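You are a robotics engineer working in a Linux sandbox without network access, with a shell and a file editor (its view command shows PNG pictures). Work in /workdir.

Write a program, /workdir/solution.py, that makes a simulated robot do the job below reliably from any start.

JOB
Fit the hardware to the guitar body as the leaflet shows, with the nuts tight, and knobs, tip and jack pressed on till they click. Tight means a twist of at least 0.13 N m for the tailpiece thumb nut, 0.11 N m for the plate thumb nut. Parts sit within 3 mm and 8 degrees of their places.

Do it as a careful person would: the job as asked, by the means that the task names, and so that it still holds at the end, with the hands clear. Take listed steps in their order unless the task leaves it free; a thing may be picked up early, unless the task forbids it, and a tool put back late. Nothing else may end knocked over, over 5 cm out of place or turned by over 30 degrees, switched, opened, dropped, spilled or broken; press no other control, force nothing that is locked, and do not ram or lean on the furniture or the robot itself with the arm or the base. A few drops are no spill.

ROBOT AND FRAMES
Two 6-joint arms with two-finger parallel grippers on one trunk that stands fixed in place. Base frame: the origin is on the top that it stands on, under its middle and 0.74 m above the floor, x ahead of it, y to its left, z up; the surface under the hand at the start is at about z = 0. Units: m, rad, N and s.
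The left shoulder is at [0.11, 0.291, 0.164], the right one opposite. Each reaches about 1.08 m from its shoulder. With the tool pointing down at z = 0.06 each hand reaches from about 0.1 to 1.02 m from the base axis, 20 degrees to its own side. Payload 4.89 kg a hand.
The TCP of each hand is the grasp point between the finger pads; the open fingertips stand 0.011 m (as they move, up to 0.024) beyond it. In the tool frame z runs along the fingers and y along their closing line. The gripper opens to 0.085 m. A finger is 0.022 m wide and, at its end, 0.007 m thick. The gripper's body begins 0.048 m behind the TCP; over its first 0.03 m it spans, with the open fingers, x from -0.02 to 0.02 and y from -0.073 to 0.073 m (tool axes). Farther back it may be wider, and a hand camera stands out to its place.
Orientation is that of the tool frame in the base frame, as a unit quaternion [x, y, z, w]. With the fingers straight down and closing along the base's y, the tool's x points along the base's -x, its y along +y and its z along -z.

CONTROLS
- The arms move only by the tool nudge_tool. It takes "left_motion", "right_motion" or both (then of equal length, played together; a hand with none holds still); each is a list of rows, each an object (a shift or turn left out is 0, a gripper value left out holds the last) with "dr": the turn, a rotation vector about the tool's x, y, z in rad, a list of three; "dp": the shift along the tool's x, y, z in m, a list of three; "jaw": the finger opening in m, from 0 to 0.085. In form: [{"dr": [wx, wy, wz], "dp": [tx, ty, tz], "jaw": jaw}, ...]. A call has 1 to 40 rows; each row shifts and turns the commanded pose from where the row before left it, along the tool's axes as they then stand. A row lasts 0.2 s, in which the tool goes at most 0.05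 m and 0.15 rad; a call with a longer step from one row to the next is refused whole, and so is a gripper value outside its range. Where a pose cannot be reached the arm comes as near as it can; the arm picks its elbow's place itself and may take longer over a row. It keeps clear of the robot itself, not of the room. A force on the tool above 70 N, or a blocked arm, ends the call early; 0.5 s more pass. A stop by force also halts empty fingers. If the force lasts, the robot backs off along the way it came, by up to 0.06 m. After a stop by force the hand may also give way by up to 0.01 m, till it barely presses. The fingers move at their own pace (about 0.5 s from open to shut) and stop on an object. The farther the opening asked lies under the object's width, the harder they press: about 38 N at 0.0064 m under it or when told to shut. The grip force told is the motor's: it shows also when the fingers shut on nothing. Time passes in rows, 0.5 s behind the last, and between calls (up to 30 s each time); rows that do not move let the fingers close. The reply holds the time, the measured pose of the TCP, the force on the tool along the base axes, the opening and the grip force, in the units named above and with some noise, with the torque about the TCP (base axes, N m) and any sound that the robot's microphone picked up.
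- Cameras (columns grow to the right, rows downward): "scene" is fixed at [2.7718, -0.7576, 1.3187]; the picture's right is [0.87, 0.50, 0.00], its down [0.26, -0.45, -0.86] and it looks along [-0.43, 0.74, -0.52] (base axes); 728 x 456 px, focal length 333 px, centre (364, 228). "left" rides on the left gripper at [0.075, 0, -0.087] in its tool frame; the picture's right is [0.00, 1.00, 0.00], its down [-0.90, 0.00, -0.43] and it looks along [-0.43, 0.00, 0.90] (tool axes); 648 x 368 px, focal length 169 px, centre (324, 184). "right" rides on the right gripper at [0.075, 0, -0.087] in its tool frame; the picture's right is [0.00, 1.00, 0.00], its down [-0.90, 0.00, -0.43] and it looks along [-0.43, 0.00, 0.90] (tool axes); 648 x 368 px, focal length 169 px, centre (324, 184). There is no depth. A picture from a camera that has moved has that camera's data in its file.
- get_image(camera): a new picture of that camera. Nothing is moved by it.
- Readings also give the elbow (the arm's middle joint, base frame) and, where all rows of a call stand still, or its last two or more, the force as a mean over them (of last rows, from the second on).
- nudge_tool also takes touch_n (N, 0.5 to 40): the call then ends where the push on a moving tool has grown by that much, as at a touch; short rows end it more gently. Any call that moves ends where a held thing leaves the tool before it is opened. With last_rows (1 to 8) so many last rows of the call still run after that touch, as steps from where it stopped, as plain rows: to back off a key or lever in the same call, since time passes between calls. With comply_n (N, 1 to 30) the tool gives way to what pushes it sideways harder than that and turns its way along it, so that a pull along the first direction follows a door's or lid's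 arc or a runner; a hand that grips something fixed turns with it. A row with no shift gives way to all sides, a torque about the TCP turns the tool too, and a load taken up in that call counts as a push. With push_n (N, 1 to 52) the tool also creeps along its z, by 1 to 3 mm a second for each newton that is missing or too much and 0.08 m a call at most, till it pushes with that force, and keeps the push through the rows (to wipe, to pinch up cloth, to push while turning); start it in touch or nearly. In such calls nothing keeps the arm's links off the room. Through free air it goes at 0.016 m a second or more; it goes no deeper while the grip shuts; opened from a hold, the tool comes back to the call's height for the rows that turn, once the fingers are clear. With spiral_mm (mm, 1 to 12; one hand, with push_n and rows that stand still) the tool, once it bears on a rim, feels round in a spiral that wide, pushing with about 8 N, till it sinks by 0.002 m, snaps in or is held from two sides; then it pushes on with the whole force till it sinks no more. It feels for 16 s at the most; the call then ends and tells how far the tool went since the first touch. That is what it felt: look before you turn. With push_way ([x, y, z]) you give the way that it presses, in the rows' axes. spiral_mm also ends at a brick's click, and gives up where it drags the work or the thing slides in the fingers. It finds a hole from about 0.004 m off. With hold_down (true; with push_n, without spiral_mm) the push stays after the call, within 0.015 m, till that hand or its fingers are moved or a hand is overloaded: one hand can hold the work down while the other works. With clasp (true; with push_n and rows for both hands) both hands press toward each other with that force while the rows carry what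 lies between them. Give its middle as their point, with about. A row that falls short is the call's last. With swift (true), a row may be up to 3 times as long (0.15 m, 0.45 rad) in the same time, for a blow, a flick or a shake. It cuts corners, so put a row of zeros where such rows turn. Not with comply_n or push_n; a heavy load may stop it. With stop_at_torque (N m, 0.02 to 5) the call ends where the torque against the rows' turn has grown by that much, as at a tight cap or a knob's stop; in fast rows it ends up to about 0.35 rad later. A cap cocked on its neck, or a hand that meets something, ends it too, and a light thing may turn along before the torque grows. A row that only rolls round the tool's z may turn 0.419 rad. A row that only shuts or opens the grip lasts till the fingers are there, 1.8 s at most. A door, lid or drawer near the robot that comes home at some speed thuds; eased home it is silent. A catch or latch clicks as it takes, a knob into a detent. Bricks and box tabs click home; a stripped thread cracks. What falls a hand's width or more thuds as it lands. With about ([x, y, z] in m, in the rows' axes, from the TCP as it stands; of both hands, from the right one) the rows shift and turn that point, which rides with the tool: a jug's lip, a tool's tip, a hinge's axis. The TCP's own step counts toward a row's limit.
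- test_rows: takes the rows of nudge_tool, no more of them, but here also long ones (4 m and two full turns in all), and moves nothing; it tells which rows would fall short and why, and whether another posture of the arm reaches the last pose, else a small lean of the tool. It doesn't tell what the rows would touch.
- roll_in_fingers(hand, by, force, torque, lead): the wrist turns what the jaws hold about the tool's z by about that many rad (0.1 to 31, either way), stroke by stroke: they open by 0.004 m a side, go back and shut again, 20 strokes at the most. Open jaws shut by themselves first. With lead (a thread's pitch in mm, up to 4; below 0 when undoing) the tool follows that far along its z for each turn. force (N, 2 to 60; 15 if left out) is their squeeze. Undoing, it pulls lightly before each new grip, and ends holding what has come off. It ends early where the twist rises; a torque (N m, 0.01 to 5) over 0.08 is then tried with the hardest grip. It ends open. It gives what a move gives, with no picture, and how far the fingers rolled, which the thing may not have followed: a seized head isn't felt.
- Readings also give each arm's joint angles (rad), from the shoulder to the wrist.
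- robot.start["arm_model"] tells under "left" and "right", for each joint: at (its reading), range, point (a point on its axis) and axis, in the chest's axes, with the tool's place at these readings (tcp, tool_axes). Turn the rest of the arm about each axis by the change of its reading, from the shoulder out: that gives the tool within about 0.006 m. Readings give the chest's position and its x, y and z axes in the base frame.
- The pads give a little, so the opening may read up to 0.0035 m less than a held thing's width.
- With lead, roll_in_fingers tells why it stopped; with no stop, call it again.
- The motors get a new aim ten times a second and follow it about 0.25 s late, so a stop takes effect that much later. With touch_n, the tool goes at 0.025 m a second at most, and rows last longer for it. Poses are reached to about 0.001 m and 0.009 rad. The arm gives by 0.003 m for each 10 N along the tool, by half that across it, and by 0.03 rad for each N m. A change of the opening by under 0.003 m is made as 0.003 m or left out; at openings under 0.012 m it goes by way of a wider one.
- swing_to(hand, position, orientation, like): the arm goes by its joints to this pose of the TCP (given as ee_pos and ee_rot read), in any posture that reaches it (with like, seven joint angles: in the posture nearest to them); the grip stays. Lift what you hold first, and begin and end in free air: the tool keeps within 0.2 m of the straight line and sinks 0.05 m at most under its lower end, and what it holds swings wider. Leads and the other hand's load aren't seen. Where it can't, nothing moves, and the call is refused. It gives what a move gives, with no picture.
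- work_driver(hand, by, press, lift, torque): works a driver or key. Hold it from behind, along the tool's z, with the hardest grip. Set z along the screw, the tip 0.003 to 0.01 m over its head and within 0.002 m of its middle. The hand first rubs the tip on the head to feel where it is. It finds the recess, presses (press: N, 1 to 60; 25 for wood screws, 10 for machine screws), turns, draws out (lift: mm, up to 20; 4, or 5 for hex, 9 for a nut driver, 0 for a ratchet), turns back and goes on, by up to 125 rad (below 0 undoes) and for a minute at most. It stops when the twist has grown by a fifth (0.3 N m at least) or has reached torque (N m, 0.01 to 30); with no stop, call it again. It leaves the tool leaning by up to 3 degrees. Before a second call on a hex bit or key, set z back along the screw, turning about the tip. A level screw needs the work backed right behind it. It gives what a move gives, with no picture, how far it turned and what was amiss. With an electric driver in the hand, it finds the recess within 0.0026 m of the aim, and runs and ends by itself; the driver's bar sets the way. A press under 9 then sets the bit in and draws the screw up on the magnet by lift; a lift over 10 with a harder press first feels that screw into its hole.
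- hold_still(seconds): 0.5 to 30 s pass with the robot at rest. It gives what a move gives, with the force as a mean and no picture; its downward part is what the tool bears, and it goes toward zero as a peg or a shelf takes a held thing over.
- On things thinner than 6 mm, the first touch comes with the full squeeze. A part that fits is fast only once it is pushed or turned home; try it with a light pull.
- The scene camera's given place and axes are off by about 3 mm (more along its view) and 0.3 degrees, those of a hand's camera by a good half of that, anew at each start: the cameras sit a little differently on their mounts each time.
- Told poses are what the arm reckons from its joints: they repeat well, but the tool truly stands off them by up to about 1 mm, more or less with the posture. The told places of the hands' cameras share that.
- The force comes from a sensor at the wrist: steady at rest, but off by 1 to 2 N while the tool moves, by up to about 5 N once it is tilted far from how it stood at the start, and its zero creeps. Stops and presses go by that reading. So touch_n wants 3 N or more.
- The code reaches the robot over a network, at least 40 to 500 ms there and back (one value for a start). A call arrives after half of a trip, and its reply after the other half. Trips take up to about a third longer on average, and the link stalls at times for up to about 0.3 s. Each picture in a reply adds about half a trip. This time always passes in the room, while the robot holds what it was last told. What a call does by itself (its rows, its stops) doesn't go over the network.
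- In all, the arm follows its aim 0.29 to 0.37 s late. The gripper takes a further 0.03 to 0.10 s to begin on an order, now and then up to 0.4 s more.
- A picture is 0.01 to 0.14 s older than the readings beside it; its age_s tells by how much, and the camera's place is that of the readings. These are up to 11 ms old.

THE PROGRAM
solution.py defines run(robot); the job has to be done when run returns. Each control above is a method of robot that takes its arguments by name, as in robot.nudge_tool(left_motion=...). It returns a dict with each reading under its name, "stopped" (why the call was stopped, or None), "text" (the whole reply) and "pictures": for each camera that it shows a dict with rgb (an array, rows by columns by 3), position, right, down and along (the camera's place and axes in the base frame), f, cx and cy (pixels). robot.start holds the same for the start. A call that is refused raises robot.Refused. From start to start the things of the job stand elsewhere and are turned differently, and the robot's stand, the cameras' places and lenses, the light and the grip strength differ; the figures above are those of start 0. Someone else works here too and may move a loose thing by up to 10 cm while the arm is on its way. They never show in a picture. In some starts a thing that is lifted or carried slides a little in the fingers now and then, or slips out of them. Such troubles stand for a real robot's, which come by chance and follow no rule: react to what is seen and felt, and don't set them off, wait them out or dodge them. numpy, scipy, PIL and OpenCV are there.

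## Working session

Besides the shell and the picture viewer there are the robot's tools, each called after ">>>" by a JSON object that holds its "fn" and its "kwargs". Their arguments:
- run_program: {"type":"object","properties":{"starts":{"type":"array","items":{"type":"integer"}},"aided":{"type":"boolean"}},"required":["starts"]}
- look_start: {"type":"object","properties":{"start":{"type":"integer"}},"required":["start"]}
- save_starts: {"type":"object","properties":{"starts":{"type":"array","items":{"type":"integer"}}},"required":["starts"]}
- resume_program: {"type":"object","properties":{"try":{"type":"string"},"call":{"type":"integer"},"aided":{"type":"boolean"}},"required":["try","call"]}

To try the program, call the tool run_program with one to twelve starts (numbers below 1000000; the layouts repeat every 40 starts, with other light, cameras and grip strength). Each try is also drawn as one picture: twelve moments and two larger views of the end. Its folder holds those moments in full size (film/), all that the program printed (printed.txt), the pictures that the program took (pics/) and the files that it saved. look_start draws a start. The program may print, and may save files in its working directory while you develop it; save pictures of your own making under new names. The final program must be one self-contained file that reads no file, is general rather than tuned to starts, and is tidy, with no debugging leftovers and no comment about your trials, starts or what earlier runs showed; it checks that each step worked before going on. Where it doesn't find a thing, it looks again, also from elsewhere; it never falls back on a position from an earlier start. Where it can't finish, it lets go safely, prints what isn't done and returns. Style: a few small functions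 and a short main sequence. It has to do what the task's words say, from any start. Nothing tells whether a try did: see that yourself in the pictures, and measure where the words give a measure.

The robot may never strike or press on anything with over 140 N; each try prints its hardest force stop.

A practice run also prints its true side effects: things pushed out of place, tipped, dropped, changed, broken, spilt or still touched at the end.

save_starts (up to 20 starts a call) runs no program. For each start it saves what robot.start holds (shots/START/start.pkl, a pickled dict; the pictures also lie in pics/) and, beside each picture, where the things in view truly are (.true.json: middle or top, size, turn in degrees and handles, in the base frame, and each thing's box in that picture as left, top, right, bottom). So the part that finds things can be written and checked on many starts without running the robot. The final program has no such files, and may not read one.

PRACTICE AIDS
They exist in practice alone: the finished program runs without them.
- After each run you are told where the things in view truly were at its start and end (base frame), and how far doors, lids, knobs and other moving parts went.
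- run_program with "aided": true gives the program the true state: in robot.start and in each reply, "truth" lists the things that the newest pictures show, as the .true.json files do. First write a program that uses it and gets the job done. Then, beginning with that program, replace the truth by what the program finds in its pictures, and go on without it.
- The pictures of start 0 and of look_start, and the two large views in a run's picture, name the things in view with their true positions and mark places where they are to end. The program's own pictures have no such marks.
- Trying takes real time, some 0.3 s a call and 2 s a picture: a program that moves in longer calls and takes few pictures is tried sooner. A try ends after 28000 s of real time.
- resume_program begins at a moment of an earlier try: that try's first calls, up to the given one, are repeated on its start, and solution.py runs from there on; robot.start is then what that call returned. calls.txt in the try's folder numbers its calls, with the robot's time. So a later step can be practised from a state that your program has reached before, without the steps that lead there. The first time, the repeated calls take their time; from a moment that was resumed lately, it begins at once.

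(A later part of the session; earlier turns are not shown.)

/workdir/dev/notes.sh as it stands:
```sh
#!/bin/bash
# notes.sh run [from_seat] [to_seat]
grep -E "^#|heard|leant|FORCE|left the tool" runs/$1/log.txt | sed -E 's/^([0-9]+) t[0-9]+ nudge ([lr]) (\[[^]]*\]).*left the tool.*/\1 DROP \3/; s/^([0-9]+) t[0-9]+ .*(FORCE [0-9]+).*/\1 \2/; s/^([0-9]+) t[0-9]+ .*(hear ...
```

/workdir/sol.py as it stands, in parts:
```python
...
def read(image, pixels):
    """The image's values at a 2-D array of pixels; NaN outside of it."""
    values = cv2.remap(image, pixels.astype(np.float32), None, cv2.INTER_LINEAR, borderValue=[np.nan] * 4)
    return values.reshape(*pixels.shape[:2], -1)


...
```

```bash
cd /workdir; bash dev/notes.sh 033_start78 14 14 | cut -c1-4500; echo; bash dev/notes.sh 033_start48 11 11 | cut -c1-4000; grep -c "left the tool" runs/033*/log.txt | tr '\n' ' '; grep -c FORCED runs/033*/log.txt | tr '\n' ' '
```

```text
===== 14 switch tip t2381|865 sight 15 +|869 see 44 1.01 /0.63 [277 -117 -29] tilt 90 e[1 0 -0] tt90|873 see 45 0.66 /0.64 [277 -116 -29] tilt 90 e[-0 1 -0] tt90|875 touch -1.4|877 pick l 11.5 at [2 0 4]|878 DROP [661.8 584 120.4]|878 TROUBLE a part slipped from the fingers [662 584 120]|884 see 46 0.00 /0.00 [232 -46 76] tilt 45 0 e[56 19 114] tt90|890 arrivals [212 12] e[-2 -2 2] tt90|894 see 47 0.49 /0.27 [214 9 -35] tilt 86 e[0 0 3] tt90|898 see 48 0.35 /0.10 [214 8 -37] tilt 84 [0.6 0.5 0.8] e[1 -0 1] tt90|900 touch -1.9|902 dragged [-12 5 0]|906 see 49 0.32 /0.25 [214 11 -35] tilt 87 [0.8 0.6 0.5] e[0 -0 2] tt90|910 see 50 0.16 /0.10 [213 10 -38] tilt 90 [0.6 0.5 0.7] e[1 -1 -0] tt90|916 arrivals [214 12] e[-0 0 2] tt90|920 see 51 0.67 /0.41 [213 10 -38] tilt 87 e[1 -1 -0] tt90|924 see 52 0.57 /0.17 [213 10 -38] tilt 87 e[1 -1 -0] tt90|926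 touch 40.3|927 TROUBLE the fingers did not close on a part |933 see 53 0.50 /0.45 [213 10 -38] tilt 90 e[1 -1 -0] tt90|937 see 54 0.36 /0.15 [213 10 -37] tilt 88 [0.8 0.7 1.3] e[1 -1 0] tt90|943 arrivals [214 11] e[1 0 2] tt90|947 see 55 0.59 /0.37 [214 11 -35] tilt 86 e[1 -0 3] tt90|951 see 56 0.41 /0.13 [213 11 -38] tilt 90 [0.6 0.6 1.3] e[1 -1 -0] tt90|953 touch 25.5|954 dragged [2 -1 0]|958 see 57 0.32 /0.25 [214 11 -35] tilt 84 [0.8 0.7 0.5] e[1 0 3] tt90|962 see 58 0.20 /0.08 [214 10 -37] tilt 84 [0.6 0.5 1.6] e[1 -0 1] tt90|968 arrivals [215 13] e[-1 1 2] tt90|972 see 59 0.54 /0.36 [214 10 -38] tilt 90 e[1 -0 -0] tt90|976 see 60 0.43 /0.11 [214 11 -37] tilt 83 e[1 -0 0] tt90|978 touch -1.5|980 dragged [25 3 0]|984 see 61 0.18 /0.14 [214 9 -35] tilt 0 [0.5 0.7 0.5] |990 arrivals [316 -176] [321 143] [210 12] [316 -153] e[189 105 2] tt90|994 see 62 0.00 /0.00 [316 -176 -35] tilt 0 0 |998 see 63 0.00 /0.00 [321 143 -35] tilt 0 0 e[-130 106 2] tt90|1002 see 64 0.48 /0.22 [213 13 -35] tilt 83 e[1 0 2] tt90|1006 see 65 0.28 /0.09 [211 15 -37] tilt 37 [0.5 0.7 0.5] e[-2 -2 0] tt90|1010 see 66 0.00 /0.00 [316 -153 -35] tilt 0 0 |1012 touch 10.2|1015 DROP [600.2 569.5 74]|1015 TROUBLE the fingers did not close on a part |1021 see 67 0.25 /0.17 [213 15 -36] tilt 84 [0.7 0.6 0.5] e[1 0 1] tt90|1025 see 68 0.13 /0.10 [212 14 -37] tilt 84 [0.6 0.4 1.3] e[2 -0 0] tt90|1031 arrivals [315 -176] [320 143] [214 16] [317 -153] e[191 104 2] tt90|1035 see 69 0.00 /0.00 [315 -176 -35] tilt 0 0 |1039 see 70 0.00 /0.00 [320 143 -35] tilt 0 0 e[-128 105 2] tt90|1043 see 71 0.49 /0.26 [213 14 -38] tilt 90 e[2 -0 -0] tt90|1047 see 72 0.35 /0.09 [212 14 -37] tilt 86 [0.7 0.5 0.8] e[2 -1 0] tt90|1051 see 73 0.00 /0.00 [317 -153 -35] tilt 0 0 |1053 touch -1.3|1055 dragged [-11 4 0]|1059 see 74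 0.26 /0.35 [215 21 -38] tilt 90 [0.9 0.7 0.5] e[-0 0 -0] tt90|1063 see 75 0.34 /0.25 [215 21 -38] tilt 90 [0.9 0.7 2.1] e[-0 0 -0] tt90|1069 arrivals [315 -176] [320 144] [214 21] [317 -153] e[196 102 2] tt90|1073 see 76 0.00 /0.00 [315 -176 -35] tilt 0 0 |1077 see 77 0.00 /0.00 [320 144 -35] tilt 0 0 e[-124 103 2] tt90|1081 see 78 0.27 /0.33 [215 21 -36] tilt 88 [0.9 0.6 0.5] e[-0 0 2] tt90|1085 see 79 0.32 /0.36 [215 21 -38] tilt 90 [0.8 0.7 1.9] e[-0 0 -0] tt90|1089 see 80 0.00 /0.00 [317 -153 -35] tilt 0 0 |1091 touch -0.2|1093 dragged [-25 -3 0]|1097 see 81 0.19 /0.26 [215 25 -38] tilt 90 [0.8 0.7 0.5] e[0 -0 -0] tt90|1101 see 82 0.30 /0.28 [215 25 -38] tilt 90 [0.8 0.8 2.2] e[0 0 -0] tt90|1107 arrivals [317 -176] [321 143] [214 23] [336 14] e[200 104 2] tt90|1111 see 83 0.00 /0.00 [317 -176 -35] tilt 0 0 |1115 see 84 0.00 /0.00 [321 143 -35] tilt 0 0 e[-119 104 2] tt90|1119 see 85 0.38 /0.56 [214 27 -36] tilt 43 [0.6 1 0.5] e[-2 -1 2] tt90|1123 see 86 0.00 /0.00 [336 14 -35] tilt 0 0 e[10 121 2] tt90|1125 touch -5.1|1127 dragged [-46 0 0]|1131 see 87 0.00 /0.00 [215 73 -36] tilt 43 0 |1137 arrivals [323 168] [315 -152] [325 95] [308 -108] e[-142 107 2] tt90|1141 see 88 0.00 /0.00 [323 168 -35] tilt 0 0 e[-142 107 2] tt90|1145 see 89 0.00 /0.00 [315 -152 -35] tilt 0 0 |1149 see 90 0.00 /0.00 [325 95 -35] tilt 0 0 |1153 see 91 0.00 /0.00 [308 -108 -35] tilt 0 0 |1161 sight 16 +|1165 see 92 0.18 /0.34 [215 30 -38] tilt 31 [0.6 0.8 0.5] e[-3 1 -1] tt90|1165 sight 17 |1177 sight 18 +|1181 see 93 0.29 /0.51 [214 25 -38] tilt 90 [0.9 0.9 0.5] e[1 0 -0] tt90|1185 see 94 0.32 /0.43 [214 26 -38] tilt 90 [0.8 0.8 3.1] e[1 0 -0] tt90|1187 touch -0.7|1189 dragged [-13 -4 0]|1193 see 95 0.32 /0.61 [214 26 -38] tilt 90 [0.9 0.9 0.5] e[2 -0 -0] tt90|1197 see 96 0.32 /0.51 [215 27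 -38] tilt 90 [0.8 0.8 3] e[1 0 -0] tt90

===== 11 control plate t1721|686 sight 11 +---+|690 see 34 1.06 /0.63 [267 -19 -19] tilt 0 e[-0 0 0] tt0|692 measure [0.95 0.94 1.75]|694 touch -0.2|696 pick l 33.9 at [0 0 -7]|698 check 0.31 [1.3 -2.1]|700 check 0.82 [-0.1 0.1]|701 DROP [464.2 368.2 121.4]|701 TROUBLE a part slipped from the fingers [464 368 121]|711 touch -2.9|714 touch 10.8|719 touch -2.7|720 push 12 [0 0 0] |723 touch 10.9|724 push 12 [0.1 0.2 -0.8] |725 not home|729 see 35 0.82 /0.60 [72 77 17] tilt 10 e[-1 0 0] tt11|731 touch -0.9|733 pick l 33.9 at [63 0 -7]|735 touch 1.0|737 relaid|741 see 36 0.89 /0.44 [172 4 15] tilt 0 e[-1 0 -1] tt0|743 measure [0.82 0.99 3.44]|745 touch 0.7|747 pick l 33.9 at [0 0 -7] h0.20|749 check 0.38 [0.8 -0.6]|750 DROP [564.7 343.7 129.7]|750 TROUBLE a part slipped from the fingers [565 344 129]|756 see 37 0.77 /0.44 [25 37 27] tilt 31 e[-0 0 2] tt36|758 touch -0.3|760 pick l 13.6 at [-63 -3 -8] h0.32|762 touch 1.3|764 relaid|768 see 38 0.37 /0.11 [175 5 17] tilt 63 [0.6 0.9 2.4] e[-0 -1 -1] tt61|780 TROUBLE the guitar body could not be measured |794 see 39 0.39 /0.14 [175 5 17] tilt 63 [0.6 0.9 2.5] e[-0 -1 -1] tt61|800 arrivals [176 6] [155 12] e[-1 1 -3] tt61|804 see 40 0.50 /0.25 [176 5 16] tilt 56 e[-0 0 -1] tt61|806 touch 1.5|808 pick l 13.6 at [-63 -3 -8] h0.07|810 touch -0.2|812 relaid|816 see 41 0.36 /0.22 [-74 92 16] tilt 56 [0.6 0.8 1.9] e[-1 -0 -1] tt61|822 arrivals [-48 103] e[-11 26 -3] tt61|826 see 42 0.65 /0.26 [-74 92 16] tilt 56 e[-1 -0 -1] tt61|828 touch -0.7|830 pick l 13.6 at [63 -3 -8] h0.11|832 touch -2.0|834 relaid|838 see 43 0.04 /0.04 [203 -6 0] tilt 107 [0.4 0.4 0.5] e[13 -21 27] tt61|844 arrivals [213 8] e[-1 -11 -2] tt61|848 see 44 0.61 /0.24 [223 7 -27] tilt 55 e[-0 -1 -0] tt61|850 touch -5.5|852 dragged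 [-11 6 0]|856 see 45 0.44 /0.25 [224 10 -27] tilt 56 e[-1 -1 -1] tt61|858 touch 51.7|859 TROUBLE the fingers did not close on a part |865 see 46 0.47 /0.28 [225 10 -26] tilt 56 e[-1 -1 0] tt61|867 touch 0.4|869 dragged [-1 12 0]|873 see 47 0.28 /0.15 [228 10 -26] tilt 53 [0.6 0.7 2.5] e[-1 0 0] tt61|879 arrivals [220 10] e[-1 -6 -2] tt61|883 see 48 0.23 /0.05 [210 -2 10] tilt 95 [0.5 0.3 0.5] e[11 -17 36] tt61|885 touch -7.1|886 dragged [-0 -0 0]|890 see 49 0.16 /0.16 [219 6 -31] tilt 83 [0.6 0.5 0.5] e[3 -7 -4] tt61|896 arrivals [221 10] e[-1 -6 -2] tt61|900 see 50 0.29 /0.10 [220 11 -32] tilt 81 [0.6 0.5 0.5] e[-2 -7 -6] tt61|902 touch 23.5|903 TROUBLE the fingers did not close on a part |909 see 51 0.18 /0.18 [220 7 -31] tilt 81 [0.7 0.5 0.5] e[2 -7 -5] tt61|915 arrivals [221 9] e[-0 -6 -2] tt61|919 see 52 0.65 /0.23 [227 10 -25] tilt 52 e[-1 0 1] tt61|921 touch -9.2|922 dragged [0 -0 0]|926 see 53 0.09 /0.18 [219 6 -30] tilt 83 [0.6 0.6 0.5] e[3 -8 -4] tt61|932 arrivals [221 10] e[-0 -5 -2] tt61|936 see 54 0.34 /0.24 [227 10 -25] tilt 52 [0.8 0.8 2] e[-1 0 1] tt61|938 touch -7.5|939 dragged [-0 0 0]|943 see 55 0.06 /0.11 [213 11 -33] tilt 97 [0.6 0.5 0.5] e[-2 -14 -7] tt61|949 arrivals [220 9] e[-0 -7 -2] tt61|953 see 56 0.16 /0.15 [220 7 -30] tilt 80 [0.6 0.5 0.5] e[2 -7 -3] tt61|961 sight 12 +----|965 see 57 0.16 /0.15 [219 6 -30] tilt 83 [0.7 0.5 0.5] e[3 -8 -3] tt61|969 see 58 0.22 /0.21 [214 8 -32] tilt 98 [0.6 0.8 1.1] e[1 -13 -6] tt61|973 see 59 0.13 /0.09 [221 45 -32] tilt 98 [0.4 0.7 1.2] e[-36 -5 -6] tt61|977 see 60 0.21 /0.26 [219 15 -33] tilt 84 [0.7 0.8 0.5] e[-6 -8 -7] tt61|981 see 61 0.09 /0.06 [225 -35 -27] tilt 63 [0.4 0.2 0] e[44 -2 -0] tt61|981 sight 13 ---+-|985 see 62 0.00 /0.00 [268 -54 -19] tilt 0 0 e[64 41 7] tt61|989 see 63 0.04 /0.04 [232 -126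 -23] tilt 76 [0.4 0.6 0] e[135 4 4] tt61|993 see 64 0.06 /0.05 [479 194 -28] tilt 81 [0.4 0.4 0.5] e[-184 253 -2] tt61|997 see 65 0.00 /0.00 [285 -19 -18] tilt 63 0 e[29 58 9] tt61|1001 see 66 0.05 /0.16 [425 12 -24] tilt 81 [0.5 0.7 0.5] e[-2 198 2] tt61|1013 sight 14 -+---|1017 see 67 0.07 /0.10 [475 188 -15] tilt 79 [0.4 0.6 0.4] e[-178 249 11] tt61|1021 see 68 0.30 /0.20 [227 10 -26] tilt 51 [0.7 0.8 2] e[-1 0 1] tt61|1025 
runs/033_start31/log.txt:6 runs/033_start42/log.txt:6 runs/033_start43/log.txt:4 runs/033_start44/log.txt:4 runs/033_start46/log.txt:6 runs/033_start48/log.txt:5 runs/033_start53/log.txt:4 runs/033_start54/log.txt:6 runs/033_start56/log.txt:4 runs/033_start58/log.txt:5 runs/033_start61/log.txt:16 runs/033_start78/log.txt:6 runs/033_start31/log.txt:6 runs/033_start42/log.txt:6 runs/033_start43/log.txt:4 runs/033_start44/log.txt:3 runs/033_start46/log.txt:6 runs/033_start48/log.txt:5 runs/033_start53/log.txt:4 runs/033_start54/log.txt:6 runs/033_start56/log.txt:4 runs/033_start58/log.txt:5 runs/033_start61/log.txt:9 runs/033_start78/log.txt:2 
```

```bash
cd /workdir/dev; ls ../runs/033_start48/pics | wc -l; cat t24.py; cat v.py; ls
```

```text
646
# t24.py run:event ... : clutter map, chosen grip, drag plan
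from e7 import *
import time
T=[]
class Stop(Exception): pass
for a in sys.argv[1:]:
    run,i,*k=a.split(':'); e=events(run)[int(i)]; part=BY[e['part']]; t=true(e); r=score(run,e); s,p=r[0]; V=views(run,e)
    b.clutter=clutter(part,p,V); b.misses=[]
    arm=arm_for(b,p.p)
    t0=time.process_time(); O=relaying(b,arm,part,p); t1=time.process_time()
    H=[round(float(hindrance(b,o[0])),2) for o in O]
    got={}
    def choose(arm,options): got['o']=options; raise Stop
    b.choose=choose
    try: drag(b,part,p)
    except Stop: pass
    t2=time.process_time()
    tips,end=got['o'][0]
    print(a,part.name,round(s,2),'tilt',round(np.degrees(np.arccos(min(p.R[2,2],1)))),t and t['tilt'],arm.side,'ready',stands_ready(b,part,p),'hemmed',hemmed_in(b,part,p),H[:8],'plain',[round(float(hindrance(b,plain_grip(part,f))),2) for f in footing(part,p)],'drag',((end.p-tips.p)*1e3).round(),f'{t1-t0:.1f}s {t2-t1:.1f}s')
    G=grid(p.p,0.075,0.075,0.5*MM); G[...,2]=part.foot(p)+5*MM
    im=np.nan_to_num(V[0].plan(V[0].rgb,G)); im2=np.nan_to_num(V[1].plan(V[1].rgb,G))
    od=np.vstack([b.clutter(g).reshape(-1,G.shape[1]) for g in np.array_split(G,6)])
    im=np.clip(im,0,255).astype(np.uint8).copy(); im2=np.clip(im2*(1-0.6*od[...,None])+od[...,None]*[150,0,150],0,255).astype(np.uint8).copy()
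    px=lambda q:(int((q[1]-G[0,0,1])/0.0005),int((q[0]-G[0,0,0])/0.0005))
    for q in O[0][0].fingers(3.5*MM)[1:5].reshape(-1,3): cv2.circle(im2,px(q),1,(0,255,0),-1)
    cv2.arrowedLine(im,px(tips.p),px(end.p),(255,0,0),1)
    for q in tips.fingers(0)[:3].reshape(-1,3): cv2.circle(im,px(q),1,(0,255,0),-1)
    cv2.putText(im,a[4:],(2,12),0,0.4,(255,255,0),1)
    T+=[im,im2]
sheet(T)
# v.py run:event[:k] ...  -> pics/m.png, two views per event
from ev import *
T=[]
for a in sys.argv[1:]:
    run,i,*k=a.split(':'); e=events(run)[int(i)]; part=BY[e['part']]; p=e['pose'] and Pose(*e['pose']); t=true(e)
    for j,v in enumerate(views(run,e)[:2]):
        T.append(tile(v,t['centre'] if t and np.linalg.norm(t['centre']-e['centre'])<0.06 else e['centre'],float(k[0]) if k else 4 if part.round else 1.6,f"{a} {e['score']:.2f} tt{t and t['tilt']}",part=part,p=p if j else None))
sheet(T)
__pycache__
aid.py
body_blue.npy
bundle.py
bundle2.py
data.py
drops.py
e1.py
e2.py
e3.py
e4.py
e5.py
e6.py
e7.py
ev.py
fake.py
leaflet.png
m0.png
m1.png
m2.png
m3.png
m4.png
mont.py
mosaic.py
nat.py
notes.sh
outline.py
outline2.py
p1.py
p2.py
p3.py
r1.py
rows.pkl
show.py
state_a.pkl
studs.py
sub.py
summ.py
summ.txt
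t1.py
t10.py
t11.py
t12.py
t13.py
t14.py
t15.py
t2.py
t20.py
t21.py
t22.py
t23.py
t24.py
t25.py
t26.py
t27.py
t28.py
t29.py
t3.py
t30.py
t31.py
t4.py
t40.py
t5.py
t6.py
t7.py
t8.py
t9.py
tail.py
v.png
v.py
v2.py
```

```bash
cd /workdir/dev; export OMP_NUM_THREADS=1; python3 t24.py 033_start48:38 033_start48:40 033_start48:42 033_start48:44 033_start78:48 033_start78:75 2>&1 | cut -c1-260; cat e7.py | head -40
```

```text
033_start48:38 control plate 0.37 tilt 63 61 left ready False hemmed False [0.19, 0.19, 0.32, 0.34, 0.34, 0.32, 0.47, 0.45] plain [1.47, 1.47] drag [-39. -23.   0.] 0.0s 0.1s
033_start48:40 control plate 0.33 tilt 56 61 left ready False hemmed False [0.08, 0.08, 0.24, 0.15, 0.23, 0.24, 0.23, 0.15] plain [4.18, 4.18] drag [  0. -12.   0.] 0.0s 0.1s
033_start48:42 control plate 0.48 tilt 56 61 left ready False hemmed False [0.11, 0.11, 0.15, 0.15, 0.21, 0.17, 0.21, 0.17] plain [4.21, 4.21] drag [21. 13.  0.] 0.0s 0.1s
033_start48:44 control plate 0.44 tilt 51 61 left ready False hemmed True [3.11, 3.07, 3.07, 3.11, 3.14, 3.14, 5.12, 5.08] plain [5.11, 5.11] drag [-11.   6.   0.] 0.0s 0.1s
033_start78:48 switch tip 0.18 tilt 84 90 left ready False hemmed True [5.35, 5.35, 5.34, 5.35, 5.35, 5.34, 5.42, 5.42] plain [5.45, 5.45, 5.4, 5.4] drag [-11.   5.   0.] 0.0s 0.1s
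033_start78:75 switch tip 0.68 tilt 90 90 left ready False hemmed True [5.19, 5.19, 5.19, 5.19, 5.33, 5.36, 5.33, 5.36] plain [5.4, 5.4, 5.21, 5.21] drag [-45.  -4.   0.] 0.0s 0.1s
# true / false scores of best_loose over logged events (cached to /tmp/e7.pkl)
from ev import *
import random,multiprocessing as mp,time
class R: start=pickle.load(open('/workdir/shots/0/start.pkl','rb'))
b=Bench(R); b.leaflet=ASIDE
def setup(e):
    b.body=Pose(*e['body'])
    if len(b.fitted)!=e['fitted']: b.note(SEATS[:e['fitted']])
def score(run,e,part=None):
    setup(e); part=part or BY[e['part']]; V=views(run,e)
    r=sorted(((credit(b,part,s,p),p) for s,p in recognise(part,V,e['centre'],e['floors'])),key=lambda x:-x[0])
    return r
def job(a):
    run,i=a; e=EV[run][i]; part=BY[e['part']]; r=score(run,e)
    if not r: return None
    s,p=r[0]; t=true(e); tl=np.degrees(np.arccos(np.clip(p.R[2,2],-1,1)))
    other=max([x for x,q in r if q.R[:,2]@p.R[:,2]<0.7],default=0)
    d=np.linalg.norm(p.p-t['centre']) if t else 1; tt=t and (min(t['tilt'],180-t['tilt']) if part.symmetric else t['tilt'])
    if part.symmetric: tl=min(tl,180-tl)
    fitted=t and near(t['centre'],[b.body@q.home.p for q in SEATS[:e['fitted']+1] if q.part is part],0.004) and t['tilt']<4
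    kind='true' if d<0.007 and abs(tl-tt)<(20 if tt>10 else 7) else 'false' if fitted else 'off' if d<0.03 else 'unlisted' if e['score']>0.58 else 'false'
    return part.name,kind,s,other,f'{run}:{i}',round(tl),tt,np.round(p.why,2),round(e['score'],2)
if __name__=='__main__':
    EV={}; J=[]; random.seed(1)
    for run in sorted(os.path.basename(os.path.dirname(r)) for pat in sys.argv[1:] for r in glob.glob(f'/workdir/runs/{pat}*/events.pkl')):
        EV[run]=events(run); n={}
        for i,e in enumerate(EV[run]):
            t=true(e); hit=bool(t and np.linalg.norm((e['centre']-t['centre'])[:2])<0.025); k=(e['part'],hit,hit and round(t['tilt']/30)); n[k]=n.get(k,0)+1
            if hit and n[k]<3 or not hit and e['score']>0.08 and (n[k]<3 or random.random()<0.1+0.3*(e['score']>0.2)): J.append((run,i))
    print(len(J))
    with mp.Pool(2) as P: rows=[r for r in P.map(job,J,4) if r]
    pickle.dump(rows,open('/tmp/e7.pkl','wb'))
    for name in sorted({r[0] for r in rows}):
        out=f'{name:20s}'
        for kind,q in (('true',[0,10,50]),('false',[50,90,100])):
            s=[r[2] for r in rows if r[:2]==(name,kind)]
            if s: out+=f' {kind} {len(s)} {np.percentile(s,q).round(2)}'
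        print(out,'worst ratio',max([round(r[3]/r[2],2) for r in rows if r[:2]==(name,'true') and r[2]>0],default=0))
    for r in rows:
        if r[1]=='off' and r[2]>0.1 or r[1]=='true' and r[2]<0.25 or r[1]=='false' and r[2]>0.22: print(r[0][-8:],r[1],round(r[2],2),round(r[3],2),*r[4:])
```

View /workdir/pics/m.png

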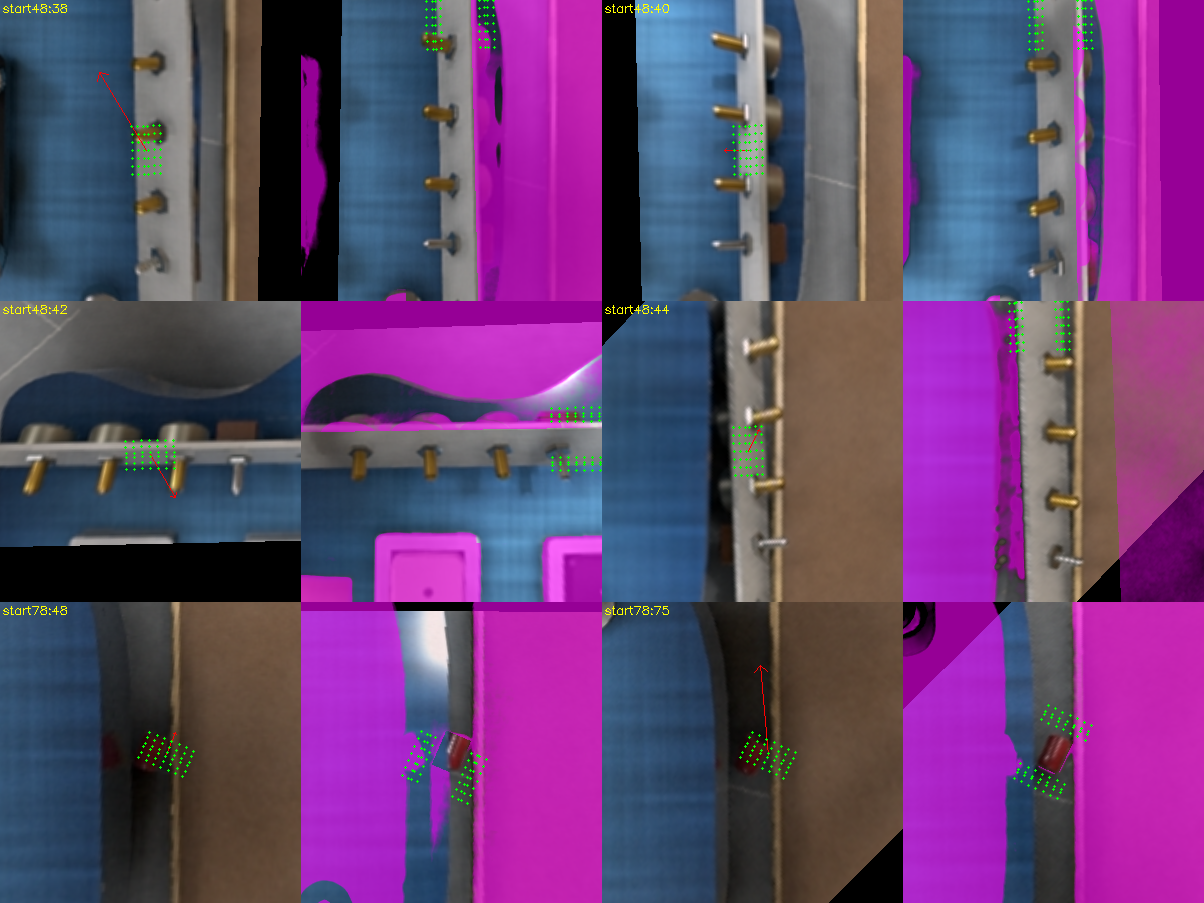

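```bash
cd /workdir; cat > dev/slow.py <<'E'
import sys,glob,re
for f in sorted(glob.glob('/workdir/runs/'+sys.argv[1]+'*/log.txt')):
    L=open(f).read(); S=re.findall(r'===== (\d+) (.*) t(\d+)',L); end=int(re.findall(r'^\d+ t(\d+)',L,re.M)[-1]); T=[int(s[2]) for s in S]+[end]
    parts=re.split(r'===== ',L)[1:]
    print(f.split('/')[-2],*[f"{s[0]}:{s[1].split()[-1]}:{T[i+1]-T[i]}s/{parts[i].count('left the tool')}d/{parts[i].count('TROUBLE')}T" for i,s in enumerate(S) if (T[i+1]-T[i]>(330 if i==len(S)-1 else 260) or parts[i].count('TROUBLE')>parts[i].count('left the tool'))], 'detours',L.count('DETOUR'))
E
python3 dev/slow.py 033; grep -h "measure" runs/033*/log.txt | awk '{print $4,$5,$6}' | tr -d '[]' | awk '{m=$3; s=$1*$1*$2*(0.5+m/(1+m)); if(s<0.45) printf "%.2f ", s}' 
```

```text
033_start31 3:ring:364s/2d/6T detours 0
033_start42 9:nut:362s/1d/4T detours 0
033_start43 2:ring:144s/0d/1T 6:tailpiece:219s/2d/3T 8:nut:334s/1d/1T detours 0
033_start44 11:plate:368s/3d/6T detours 0
033_start46 16:knob:262s/2d/2T detours 0
033_start48 4:collar:188s/1d/2T 9:nut:267s/1d/1T 11:plate:801s/2d/6T detours 0
033_start53 11:plate:116s/1d/2T detours 0
033_start54 12:nut:356s/1d/3T 13:nut:291s/0d/1T detours 0
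033_start56 detours 0
033_start58 2:ring:175s/1d/2T 9:nut:611s/1d/3T detours 0
033_start61 2:ring:290s/4d/4T 8:nut:578s/3d/7T 9:nut:692s/0d/6T 11:plate:339s/4d/5T 14:tip:174s/0d/1T detours 0
033_start78 8:nut:381s/2d/3T 14:tip:801s/2d/4T detours 1
0.00 0.00 0.00 0.00 0.00 0.00 0.00 0.00 0.00 0.00 0.00 0.00 0.00 0.00 0.41 0.00 0.00 0.00 0.00 0.00 0.00 0.00 0.00 0.00 0.00 0.00 0.00 0.28 0.00 0.00 0.00 0.00 0.00 0.00 0.00 0.00 0.40 0.00 0.00 0.00 0.00 0.00 0.00 0.00 0.00 0.00 0.00 0.00 0.00 0.22 0.00 0.00 0.00 0.00 0.00 0.00 0.00 0.00 0.00 0.00 0.00 0.00 0.00 0.00 0.00 0.00 0.00 0.00 0.00 0.00 0.00 0.00 0.00 0.00 0.00 0.00 0.00 0.00 0.00 0.00 0.00 0.00 0.00 0.00 0.00 0.00 0.00 0.00 0.00 0.45 0.35 0.00 0.00 0.25 0.00 0.00 0.25 0.00 0.00 0.00 0.00 0.00 0.00 0.00 0.00 0.00 0.00 0.00 0.00 0.00 0.00 0.00 0.00 0.00 0.00 0.00 0.00 0.00 0.00 0.00 0.00 0.00 0.00 0.00 0.00 0.00 0.00 0.00 0.00 0.00 0.00 0.00 0.00 0.00 0.00 0.00 0.00 0.00 
```

```bash
cd /workdir; f(){ echo "--- $1 $2"; bash dev/notes.sh 033_start$1 $2 ${3:-$2} | sed -E 's/TROUBLE the fingers did not close on a part/MISS/g; s/TROUBLE a part slipped from the fingers/SLIP/g; s/[0-9]+ measure [^|]*\|//g; s/[0-9]+ check [^|]*\|//g; s/\|[0-9]+ /|/g' | cut -c1-${4:-2600}; }; f 61 8 9 3800; f 58 9; f 31 3; f 42 9; f 54 12 13 1700
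```

```text
--- 61 8
===== 8 tailpiece thumb nut t1314|sight 10 ++---|see 37 1.19 /0.27 [389 -108 -29] tilt 0 e[-1 1 -1] tt0|touch -0.7|pick l 18.9 at [0 0 -1]|DROP [649.5 501.7 119.3]|SLIP [650 502 119]|see 38 0.82 /0.20 [331 -103 -29] tilt 4 e[-1 1 -0] tt0|touch -0.6|pick l 18.9 at [0 0 -1]|DROP [641 440.4 120.1]|SLIP [641 440 120]|see 39 0.12 /0.07 [255 -88 -22] tilt 83 [0.4 0.9 0.5] e[6 -91 6] tt180|arrivals [347 -82] [444 -116] e[0 2 -10] tt180|see 40 1.35 /0.20 [346 -81 -29] tilt 0 e[-1 1 -1] tt180|touch 5.2|MISS |see 41 1.21 /0.25 [346 -81 -29] tilt 0 e[-1 1 -1] tt180|touch 12.1|MISS |see 42 1.20 /0.17 [346 -81 -29] tilt 0 e[-1 1 -1] tt180|touch -0.4|dragged [11 -6 0]|see 43 1.22 /0.15 [341 -91 -29] tilt 0 e[-1 0 -1] tt180|touch -0.4|pick l 17.5 at [0 0 -1]|touch -2.3|landed|touch -0.2|touch -0.9|TROUBLE the tailpiece thumb nut does not take the thread [603 291 65]|see 44 0.73 /0.20 [96 -40 22] tilt 0 e[-1 1 0] tt180|touch -0.4|pick l 18.9 at [-3 0 2]|DROP [580.2 330.5 120.2]|SLIP [580 330 120]|see 45 0.82 /0.30 [120 -21 5] tilt 0 e[-1 0 -0] tt180|touch -0.1|pick l 18.9 at [0 0 -2]|touch -1.9|landed|touch -0.6|touch -0.5|TROUBLE the tailpiece thumb nut does not take the thread [603 291 65]|see 46 0.68 /0.21 [97 -41 22] tilt 0 e[-0 0 0] tt180|see 47 0.13 /0.18 [96 -39 15] tilt 15 [0.7 0.9 0.7] |touch -0.2|pick l 17.5 at [-3 0 2]|touch 0.3|relaid|see 48 0.42 /0.38 [172 6 10] tilt 90 e[-0 1 0] tt90|see 49 0.80 /0.71 [173 6 9] tilt 90 e[-0 1 -0] tt90|touch -0.3|pick l 17.5 at [5 -0 7]|touch 0.7|relaid|see 50 1.09 /0.21 [173 6 5] tilt 0 e[-1 0 -0] tt0|touch -0.4|pick l 18.5 at [0 0 -2]|touch 0.1|landed|touch 5.4|touch 1.4|touch -0.5|HOME
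===== 9 tailpiece thumb nut t1892|sight 11 -----|see 51 0.20 /0.18 [388 125 -18] tilt 4 [0.5 0.9 6.1] e[-169 291 -39] tt0|see 52 0.97 /0.17 [388 125 -24] tilt 0 e[-1 1 -1] tt0|see 53 0.17 /0.08 [291 -139 -33] tilt 18 [0.7 0.4 3.7] e[19 -164 5] tt0|see 54 0.08 /0.08 [291 -138 -34] tilt 178 [0.6 0.4 0.5] |see 55 0.22 /0.07 [373 -78 -31] tilt 27 [0.7 0.4 3] e[-43 -83 6] tt0|see 56 0.08 /0.09 [372 -77 -33] tilt 180 [0.5 0.4 0.5] |see 57 0.09 /0.07 [255 -89 -23] tilt 94 [0.4 0.9 0.5] e[-31 -201 14] tt0|see 58 0.11 /0.08 [271 71 -22] tilt 95 [0.4 0.9 0.5] e[-114 174 -44] tt0|touch 2.9|pick l 15.2 at [-3 0 -6]|touch -1.6|relaid|see 59 0.07 /0.06 [170 6 2] tilt 27 [0.7 0.3 3.7] e[-48 73 -19] tt0|arrivals [173 5] [155 3] e[-124 -283 43] tt0|see 60 0.21 /0.06 [172 6 5] tilt 0 [0.4 0.2 3.3] e[-48 76 -16] tt0|see 61 0.19 /0.02 [167 4 10] tilt 180 [0.3 0.3 0.5] |see 62 0.27 /0.07 [171 5 2] tilt 17 [0.6 0.4 3.6] e[-48 75 -19] tt0|see 63 0.07 /0.04 [170 3 1] tilt 0 [0.2 0.2 2.8] |TROUBLE the tailpiece thumb nut is no longer where it was seen |see 64 0.18 /0.08 [170 6 3] tilt 27 [0.7 0.4 3.5] e[-49 74 -19] tt0|see 65 0.00 /0.04 [174 3 1] tilt 0 [0.2 0.2 1] |arrivals [174 4] [155 4] e[-123 -283 43] tt0|see 66 0.27 /0.17 [168 5 8] tilt 95 [0.6 0.4 0.5] e[-47 72 -13] tt0|see 67 0.18 /0.10 [169 5 9] tilt 90 [0.3 0.2 0.1] e[-47 73 -12] tt0|see 68 0.00 /0.00 [169 5 9] tilt 90 [0.3 0.2 0.1] e[121 -217 33] tt0|see 69 0.27 /0.10 [168 5 8] tilt 89 [0.6 0.4 0.5] e[-48 72 -14] tt0|see 70 0.25 /0.04 [171 5 3] tilt 17 [0.5 0.3 3.6] e[-48 74 -19] tt0|see 71 0.07 /0.04 [169 6 1] tilt 0 [0.3 0.2 2.6] |TROUBLE the tailpiece thumb nut is no longer where it was seen |see 72 0.08 /0.08 [170 6 2] tilt 27 [0.8 0.4 3.4] e[-48 74 -19] tt0|arrivals [173 4] [154 4] e[-123 -283 43] tt0|see 73 0.32 /0.06 [170 6 3]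 tilt 27 [0.7 0.4 3.3] e[-49 74 -18] tt0|see 74 0.18 /0.04 [169 9 3] tilt 82 [0.3 0.2 0.5] |see 75 0.20 /0.11 [170 2 9] tilt 90 [0.3 0.3 2.5] e[-45 74 -12] tt0|see 76 0.28 /0.06 [171 5 3] tilt 15 [0.6 0.4 3.5] e[-47 75 -19] tt0|see 77 0.07 /0.04 [169 7 2] tilt 0 [0.3 0.2 2.8] e[119 -218 25] tt0|touch 3.4|MISS |see 78 0.08 /0.16 [169 3 8] tilt 94 [0.5 0.4 0.5] e[-46 73 -13] tt0|arrivals [173 4] [155 3] e[-123 -283 43] tt0|see 79 0.25 /0.17 [170 3 9] tilt 90 [0.5 0.3 0.5] e[-45 73 -12] tt0|see 80 0.25 /0.06 [171 5 3] tilt 21 [0.5 0.3 3.1] e[-47 74 -18] tt0|see 81 0.07 /0.03 [172 5 1] tilt 0 [0.2 0.1 5.9] |see 82 0.25 /0.13 [169 5 8] tilt 89 [0.5 0.4 0.5] e[-48 72 -14] tt0|see 83 0.23 /0.02 [171 5 3] tilt 15 [0.5 0.2 3.2] e[-47 75 -19] tt0|see 84 0.07 /0.02 [170 6 2] tilt 0 [0.2 0.1 4.1] e[120 -217 25] tt0|touch -0.9|MISS |see 85 0.08 /0.18 [169 2 5] tilt 89 [0.5 0.4 0.5] e[-45 73 -17] tt0|arrivals [173 3] [155 3] e[-123 -283 43] tt0|see 86 0.24 /0.19 [169 3 6] tilt 90 [0.5 0.4 0.5] e[-46 73 -15] tt0|see 87 0.26 /0.13 [169 3 6] tilt 89 [0.5 0.3 4.7] e[-45 73 -16] tt0|see 88 0.07 /0.01 [170 5 6] tilt 180 [0.3 0.2 0.5] |see 89 0.25 /0.09 [168 5 8] tilt 89 [0.5 0.4 0.5] e[-47 71 -14] tt0|see 90 0.25 /0.05 [170 5 3] tilt 18 [0.5 0.3 3] e[-48 74 -19] tt0|see 91 0.07 /0.04 [168 7 1] tilt 0 [0.2 0.2 1.9] |touch -5.1|dragged [7 10 0]|see 92 0.15 /0.07 [176 -0 2] tilt 0 [0.6 0.3 3.8] e[-42 80 -20] tt0|arrivals [179 -1] e[-118 -277 43] tt0|see 93 0.24 /0.20 [176 -3 6] tilt 86 [0.5 0.3 1.3] e[-40 79 -16] tt0|see 94 0.26 /0.14 [176 2 5] tilt 89 [0.6 0.3 1.2] e[-44 80 -17] tt0|see 95 0.07 /0.03 [176 1 4] tilt 0 [0.2 0.1 3.7] |touch 2.5|MISS |see 96 0.06 /0.07 [176 3 2] tilt 26 [0.7 0.3 3.5] e[-45 80 -20] tt0|arrivals [179 1] e[-120 -277 43] tt0|see 97 0.35 /0.10 [176 4 3] tilt 29 [0.7 0.4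 3.3] e[-46 80 -18] tt0|see 98 0.21 /0.33 [174 1 10] tilt 180 [0.4 0.3 0.5] |touch 3.5|MISS |see 99 0.20 /0.06 [176 3 3] tilt 26 [0.8 0.4 3.5] e[-46 80 -19] tt0|see 100 0.02 /0.33 [173 1 10] tilt 1
--- 58 9
===== 9 tailpiece thumb nut t1199|sight 9 +----|see 17 1.16 /0.20 [392 -43 -29] tilt 0 e[-0 -0 -1] tt0|touch 1.3|pick l 18.7 at [0 0 -1]|DROP [561.3 426.8 120.2]|SLIP [561 427 120]|see 18 0.00 /0.00 [180 18 77] tilt 0 0 e[-57 85 55] tt0|arrivals [263 4] e[-1 -3 -26] tt90|see 19 0.36 /0.18 [270 13 -25] tilt 90 [0.5 0.9 1] e[-10 4 -13] tt90|see 20 0.28 /0.09 [264 -1 -29] tilt 0 [0.4 0.9 0.3] e[4 -3 -16] tt90|see 21 0.27 /0.09 [265 3 -24] tilt 0 [0.4 0.9 0.1] |TROUBLE the tailpiece thumb nut is no longer where it was seen |see 22 0.15 /0.14 [265 -4 -33] tilt 36 [0.5 0.9 0.8] e[8 -2 -21] tt90|arrivals [263 6] e[-3 -3 -26] tt90|see 23 0.35 /0.17 [269 7 -32] tilt 87 [0.5 0.9 0.9] e[-3 2 -20] tt90|see 24 0.26 /0.16 [265 1 -21] tilt 18 [0.4 0.9 0.3] e[3 -2 -9] tt90|see 25 0.28 /0.10 [265 3 -24] tilt 0 [0.4 0.9 0.3] |touch -0.3|pick l 18.0 at [8 -3 -2] h0.10|touch -8.4|relaid|see 26 0.31 /0.30 [167 5 10] tilt 90 [0.7 0.9 0.5] e[0 -0 1] tt90|see 27 0.58 /0.54 [168 5 9] tilt 90 e[0 0 -0] tt90|see 28 0.10 /0.08 [172 5 9] tilt 91 [0.4 0.6 4.1] |touch -0.2|pick l 17.6 at [5 0 6]|touch 0.2|relaid|see 29 1.18 /0.25 [171 6 5] tilt 0 e[0 -0 -0] tt180|touch -0.9|pick l 18.4 at [0 0 -2]|touch -2.3|landed|touch -0.8|touch -0.8|TROUBLE the tailpiece thumb nut does not take the thread [536 343 65]|see 30 0.54 /0.24 [96 40 22] tilt 0 e[0 -1 0] tt180|see 31 0.12 /0.27 [96 41 24] tilt 178 [0.5 0.8 0.5] |touch 1.4|pick l 18.7 at [-3 0 2]|touch -0.1|relaid|see 32 0.53 /0.32 [171 3 11] tilt 80 e[1 1 1] tt90|see 33 0.72 /0.60 [171 3 10] tilt 79 e[1 1 0] tt90|touch -0.0|pick l 17.6 at [7 0 0]|touch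 1.5|relaid|see 34 0.47 /0.32 [-73 89 9] tilt 90 e[0 -1 -0] tt90|see 35 0.55 /0.49 [-72 89 9] tilt 90 e[-0 -1 -0] tt90|see 36 0.15 /0.14 [-70 88 8] tilt 71 [0.5 0.6 2.4] |touch 0.9|pick l 17.6 at [5 0 7]|touch 0.2|relaid|see 37 1.12 /0.22 [167 6 5] tilt 0 e[-0 -0 -0] tt0|touch -0.7|pick l 18.7 at [0 0 -2]|touch -0.2|landed|touch 5.3|touch -1.2|touch -0.4|HOME
--- 31 3
===== 3 pickup ring t542|sight 3 +----|see 12 0.52 /0.25 [-319 172 -34] tilt 10 e[2 -0 -2] tt12|touch 0.6|pick r 6.8 at [0 22 -3]|DROP [437 -88.2 120]|SLIP [437 -88 120]|see 13 0.68 /0.27 [-319 176 -34] tilt 11 e[1 -1 -1] tt13|touch -0.1|pick r 6.8 at [0 21 -3]|touch 0.4|relaid|see 14 0.83 /0.22 [-77 88 4] tilt 0 e[0 -2 -1] tt0|touch -0.2|pick l 49.9 at [0 0 -3] h0.23|DROP [619.4 106.3 120]|SLIP [619 106 120]|touch -3.9|touch 1.9|not home|see 15 0.97 /0.24 [-114 14 12] tilt 16 e[1 -1 0] tt16|touch 5.6|MISS |see 16 0.96 /0.17 [-115 14 11] tilt 16 e[0 -1 -0] tt16|touch 5.5|MISS |see 17 0.99 /0.15 [-115 14 11] tilt 16 e[0 -2 -0] tt16|touch -1.6|dragged [7 -10 0]|see 18 0.90 /0.26 [-122 12 11] tilt 16 e[0 -2 1] tt17|touch 1.5|MISS |see 19 0.88 /0.13 [-128 13 11] tilt 15 e[1 -2 0] tt16|touch 4.2|MISS |see 20 0.91 /0.23 [-128 14 11] tilt 15 e[1 -2 0] tt16|touch -3.8|dragged [43 -16 0]|see 21 0.40 /0.33 [-139 11 10] tilt 14 [0.8 1 3.3] e[1 -2 -0] tt14|arrivals [-157 10] [-106 33] [-300 274] e[2 -21 -22] tt14|see 22 0.47 /0.36 [-139 11 11] tilt 14 e[1 -2 0] tt14|touch -0.2|pick l 6.5 at [0 -21 -3] h0.08|touch 1.2|relaid|see 23 1.05 /0.27 [170 6 4] tilt 0 e[0 -1 -1] tt0|touch 0.3|pick l 49.9 at [0 0 -3] h0.26|touch 12.0|spiral 10 [1.8 2.8 -12.2] found|landed|touch -0.3|touch -0.3|HOME
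--- 42 9
===== 9 tailpiece thumb nut t1252|sight 9 +----|see 21 0.94 /0.26 [327 -164 -29] tilt 0 e[-1 -1 -1] tt0|touch 0.0|pick l 18.5 at [0 0 -1]|DROP [571.7 460 121.4]|SLIP [572 460 120]|see 22 0.00 /0.00 [162 -18 77] tilt 0 0 e[-24 65 55] tt0|arrivals [217 -59] e[-7 1 -1] tt0|see 23 1.24 /0.29 [215 -65 -38] tilt 0 e[-1 -0 -1] tt0|touch 4.1|MISS |see 24 0.80 /0.25 [215 -65 -38] tilt 0 e[-2 -0 -1] tt0|touch 4.1|MISS |see 25 0.98 /0.18 [215 -64 -38] tilt 0 e[-2 -0 -1] tt0|touch -0.6|dragged [25 -0 0]|see 26 0.97 /0.25 [216 -89 -38] tilt 0 e[-1 -1 -1] tt0|touch 4.0|MISS |see 27 0.95 /0.26 [215 -89 -38] tilt 0 e[-1 -1 -1] tt0|touch -0.2|pick l 17.9 at [-3 -8 -2]|touch 0.4|relaid|see 28 1.18 /0.20 [174 6 5] tilt 0 e[-1 -1 -0] tt0|touch -0.1|pick l 17.5 at [0 0 -2]|touch -0.1|landed|touch 5.3|touch -0.9|touch -0.8|HOME
--- 54 12
===== 12 plate thumb nut t1690|sight 12 ++---|see 25 0.69 /0.32 [366 19 -30] tilt 18 e[-1 -1 -1] tt0|touch 6.7|MISS |see 26 0.65 /0.30 [366 18 -30] tilt 19 e[0 -1 -1] tt0|touch -1.3|pick l 14.8 at [0 0 -2]|DROP [536.6 409.9 120.7]|SLIP [537 410 120]|see 27 0.00 /0.00 [122 71 77] tilt 0 0 e[-90 -270 106] tt0|arrivals [215 51] [340 278] e[-1 1 0] tt0|see 28 0.72 /0.40 [212 51 -38] tilt 24 e[-0 -2 0] tt0|touch 1.8|MISS |see 29 0.38 /0.24 [213 54 -38] tilt 0 [0.6 0.7 3.9] e[-1 -0 0] tt0|arrivals [214 52] e[0 1 0] tt0|see 30 0.59 /0.22 [212 53 -38] tilt 0 e[-1 -1 0] tt0|touch -0.5|pick l 15.6 at [0 8 -2] h2.01|touch -0.2|relaid|see 31 0.55 /0.25 [171 5 5] tilt 0 e[-0 -1 -1] tt0|touch -0.4|pick l 14.8 at [0 0 -1]|touch -0.2|landed|touch 4.4|touch -0.8|touch -0.5|HOME
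===== 13 plate thumb nut t2046|sight 13 +----|see 32 0.73 /0.31 [390 -22 -30] tilt 14 e[-1 -1 -1] tt0|touch -0.2|MISS |see 33 0.00 /0.00 [390 -22 -30] tilt 14 [0.9 0.9 4.4] e[-96 -6 -1] tt0|arrivals [396 -119] [118 96] e[1 0 -9] tt0|see 34 0.83 /0.28 [395 -118 -29] tilt 0 e[-0 -1 -0] tt0|touch -0.7|pick l 15.1 at [0 0 -2]|touch 2.4|spiral 10 [-1.9 0 -3.5] found|landed|touch 4.4|touch -0.9|touch -0.4|HOME
```

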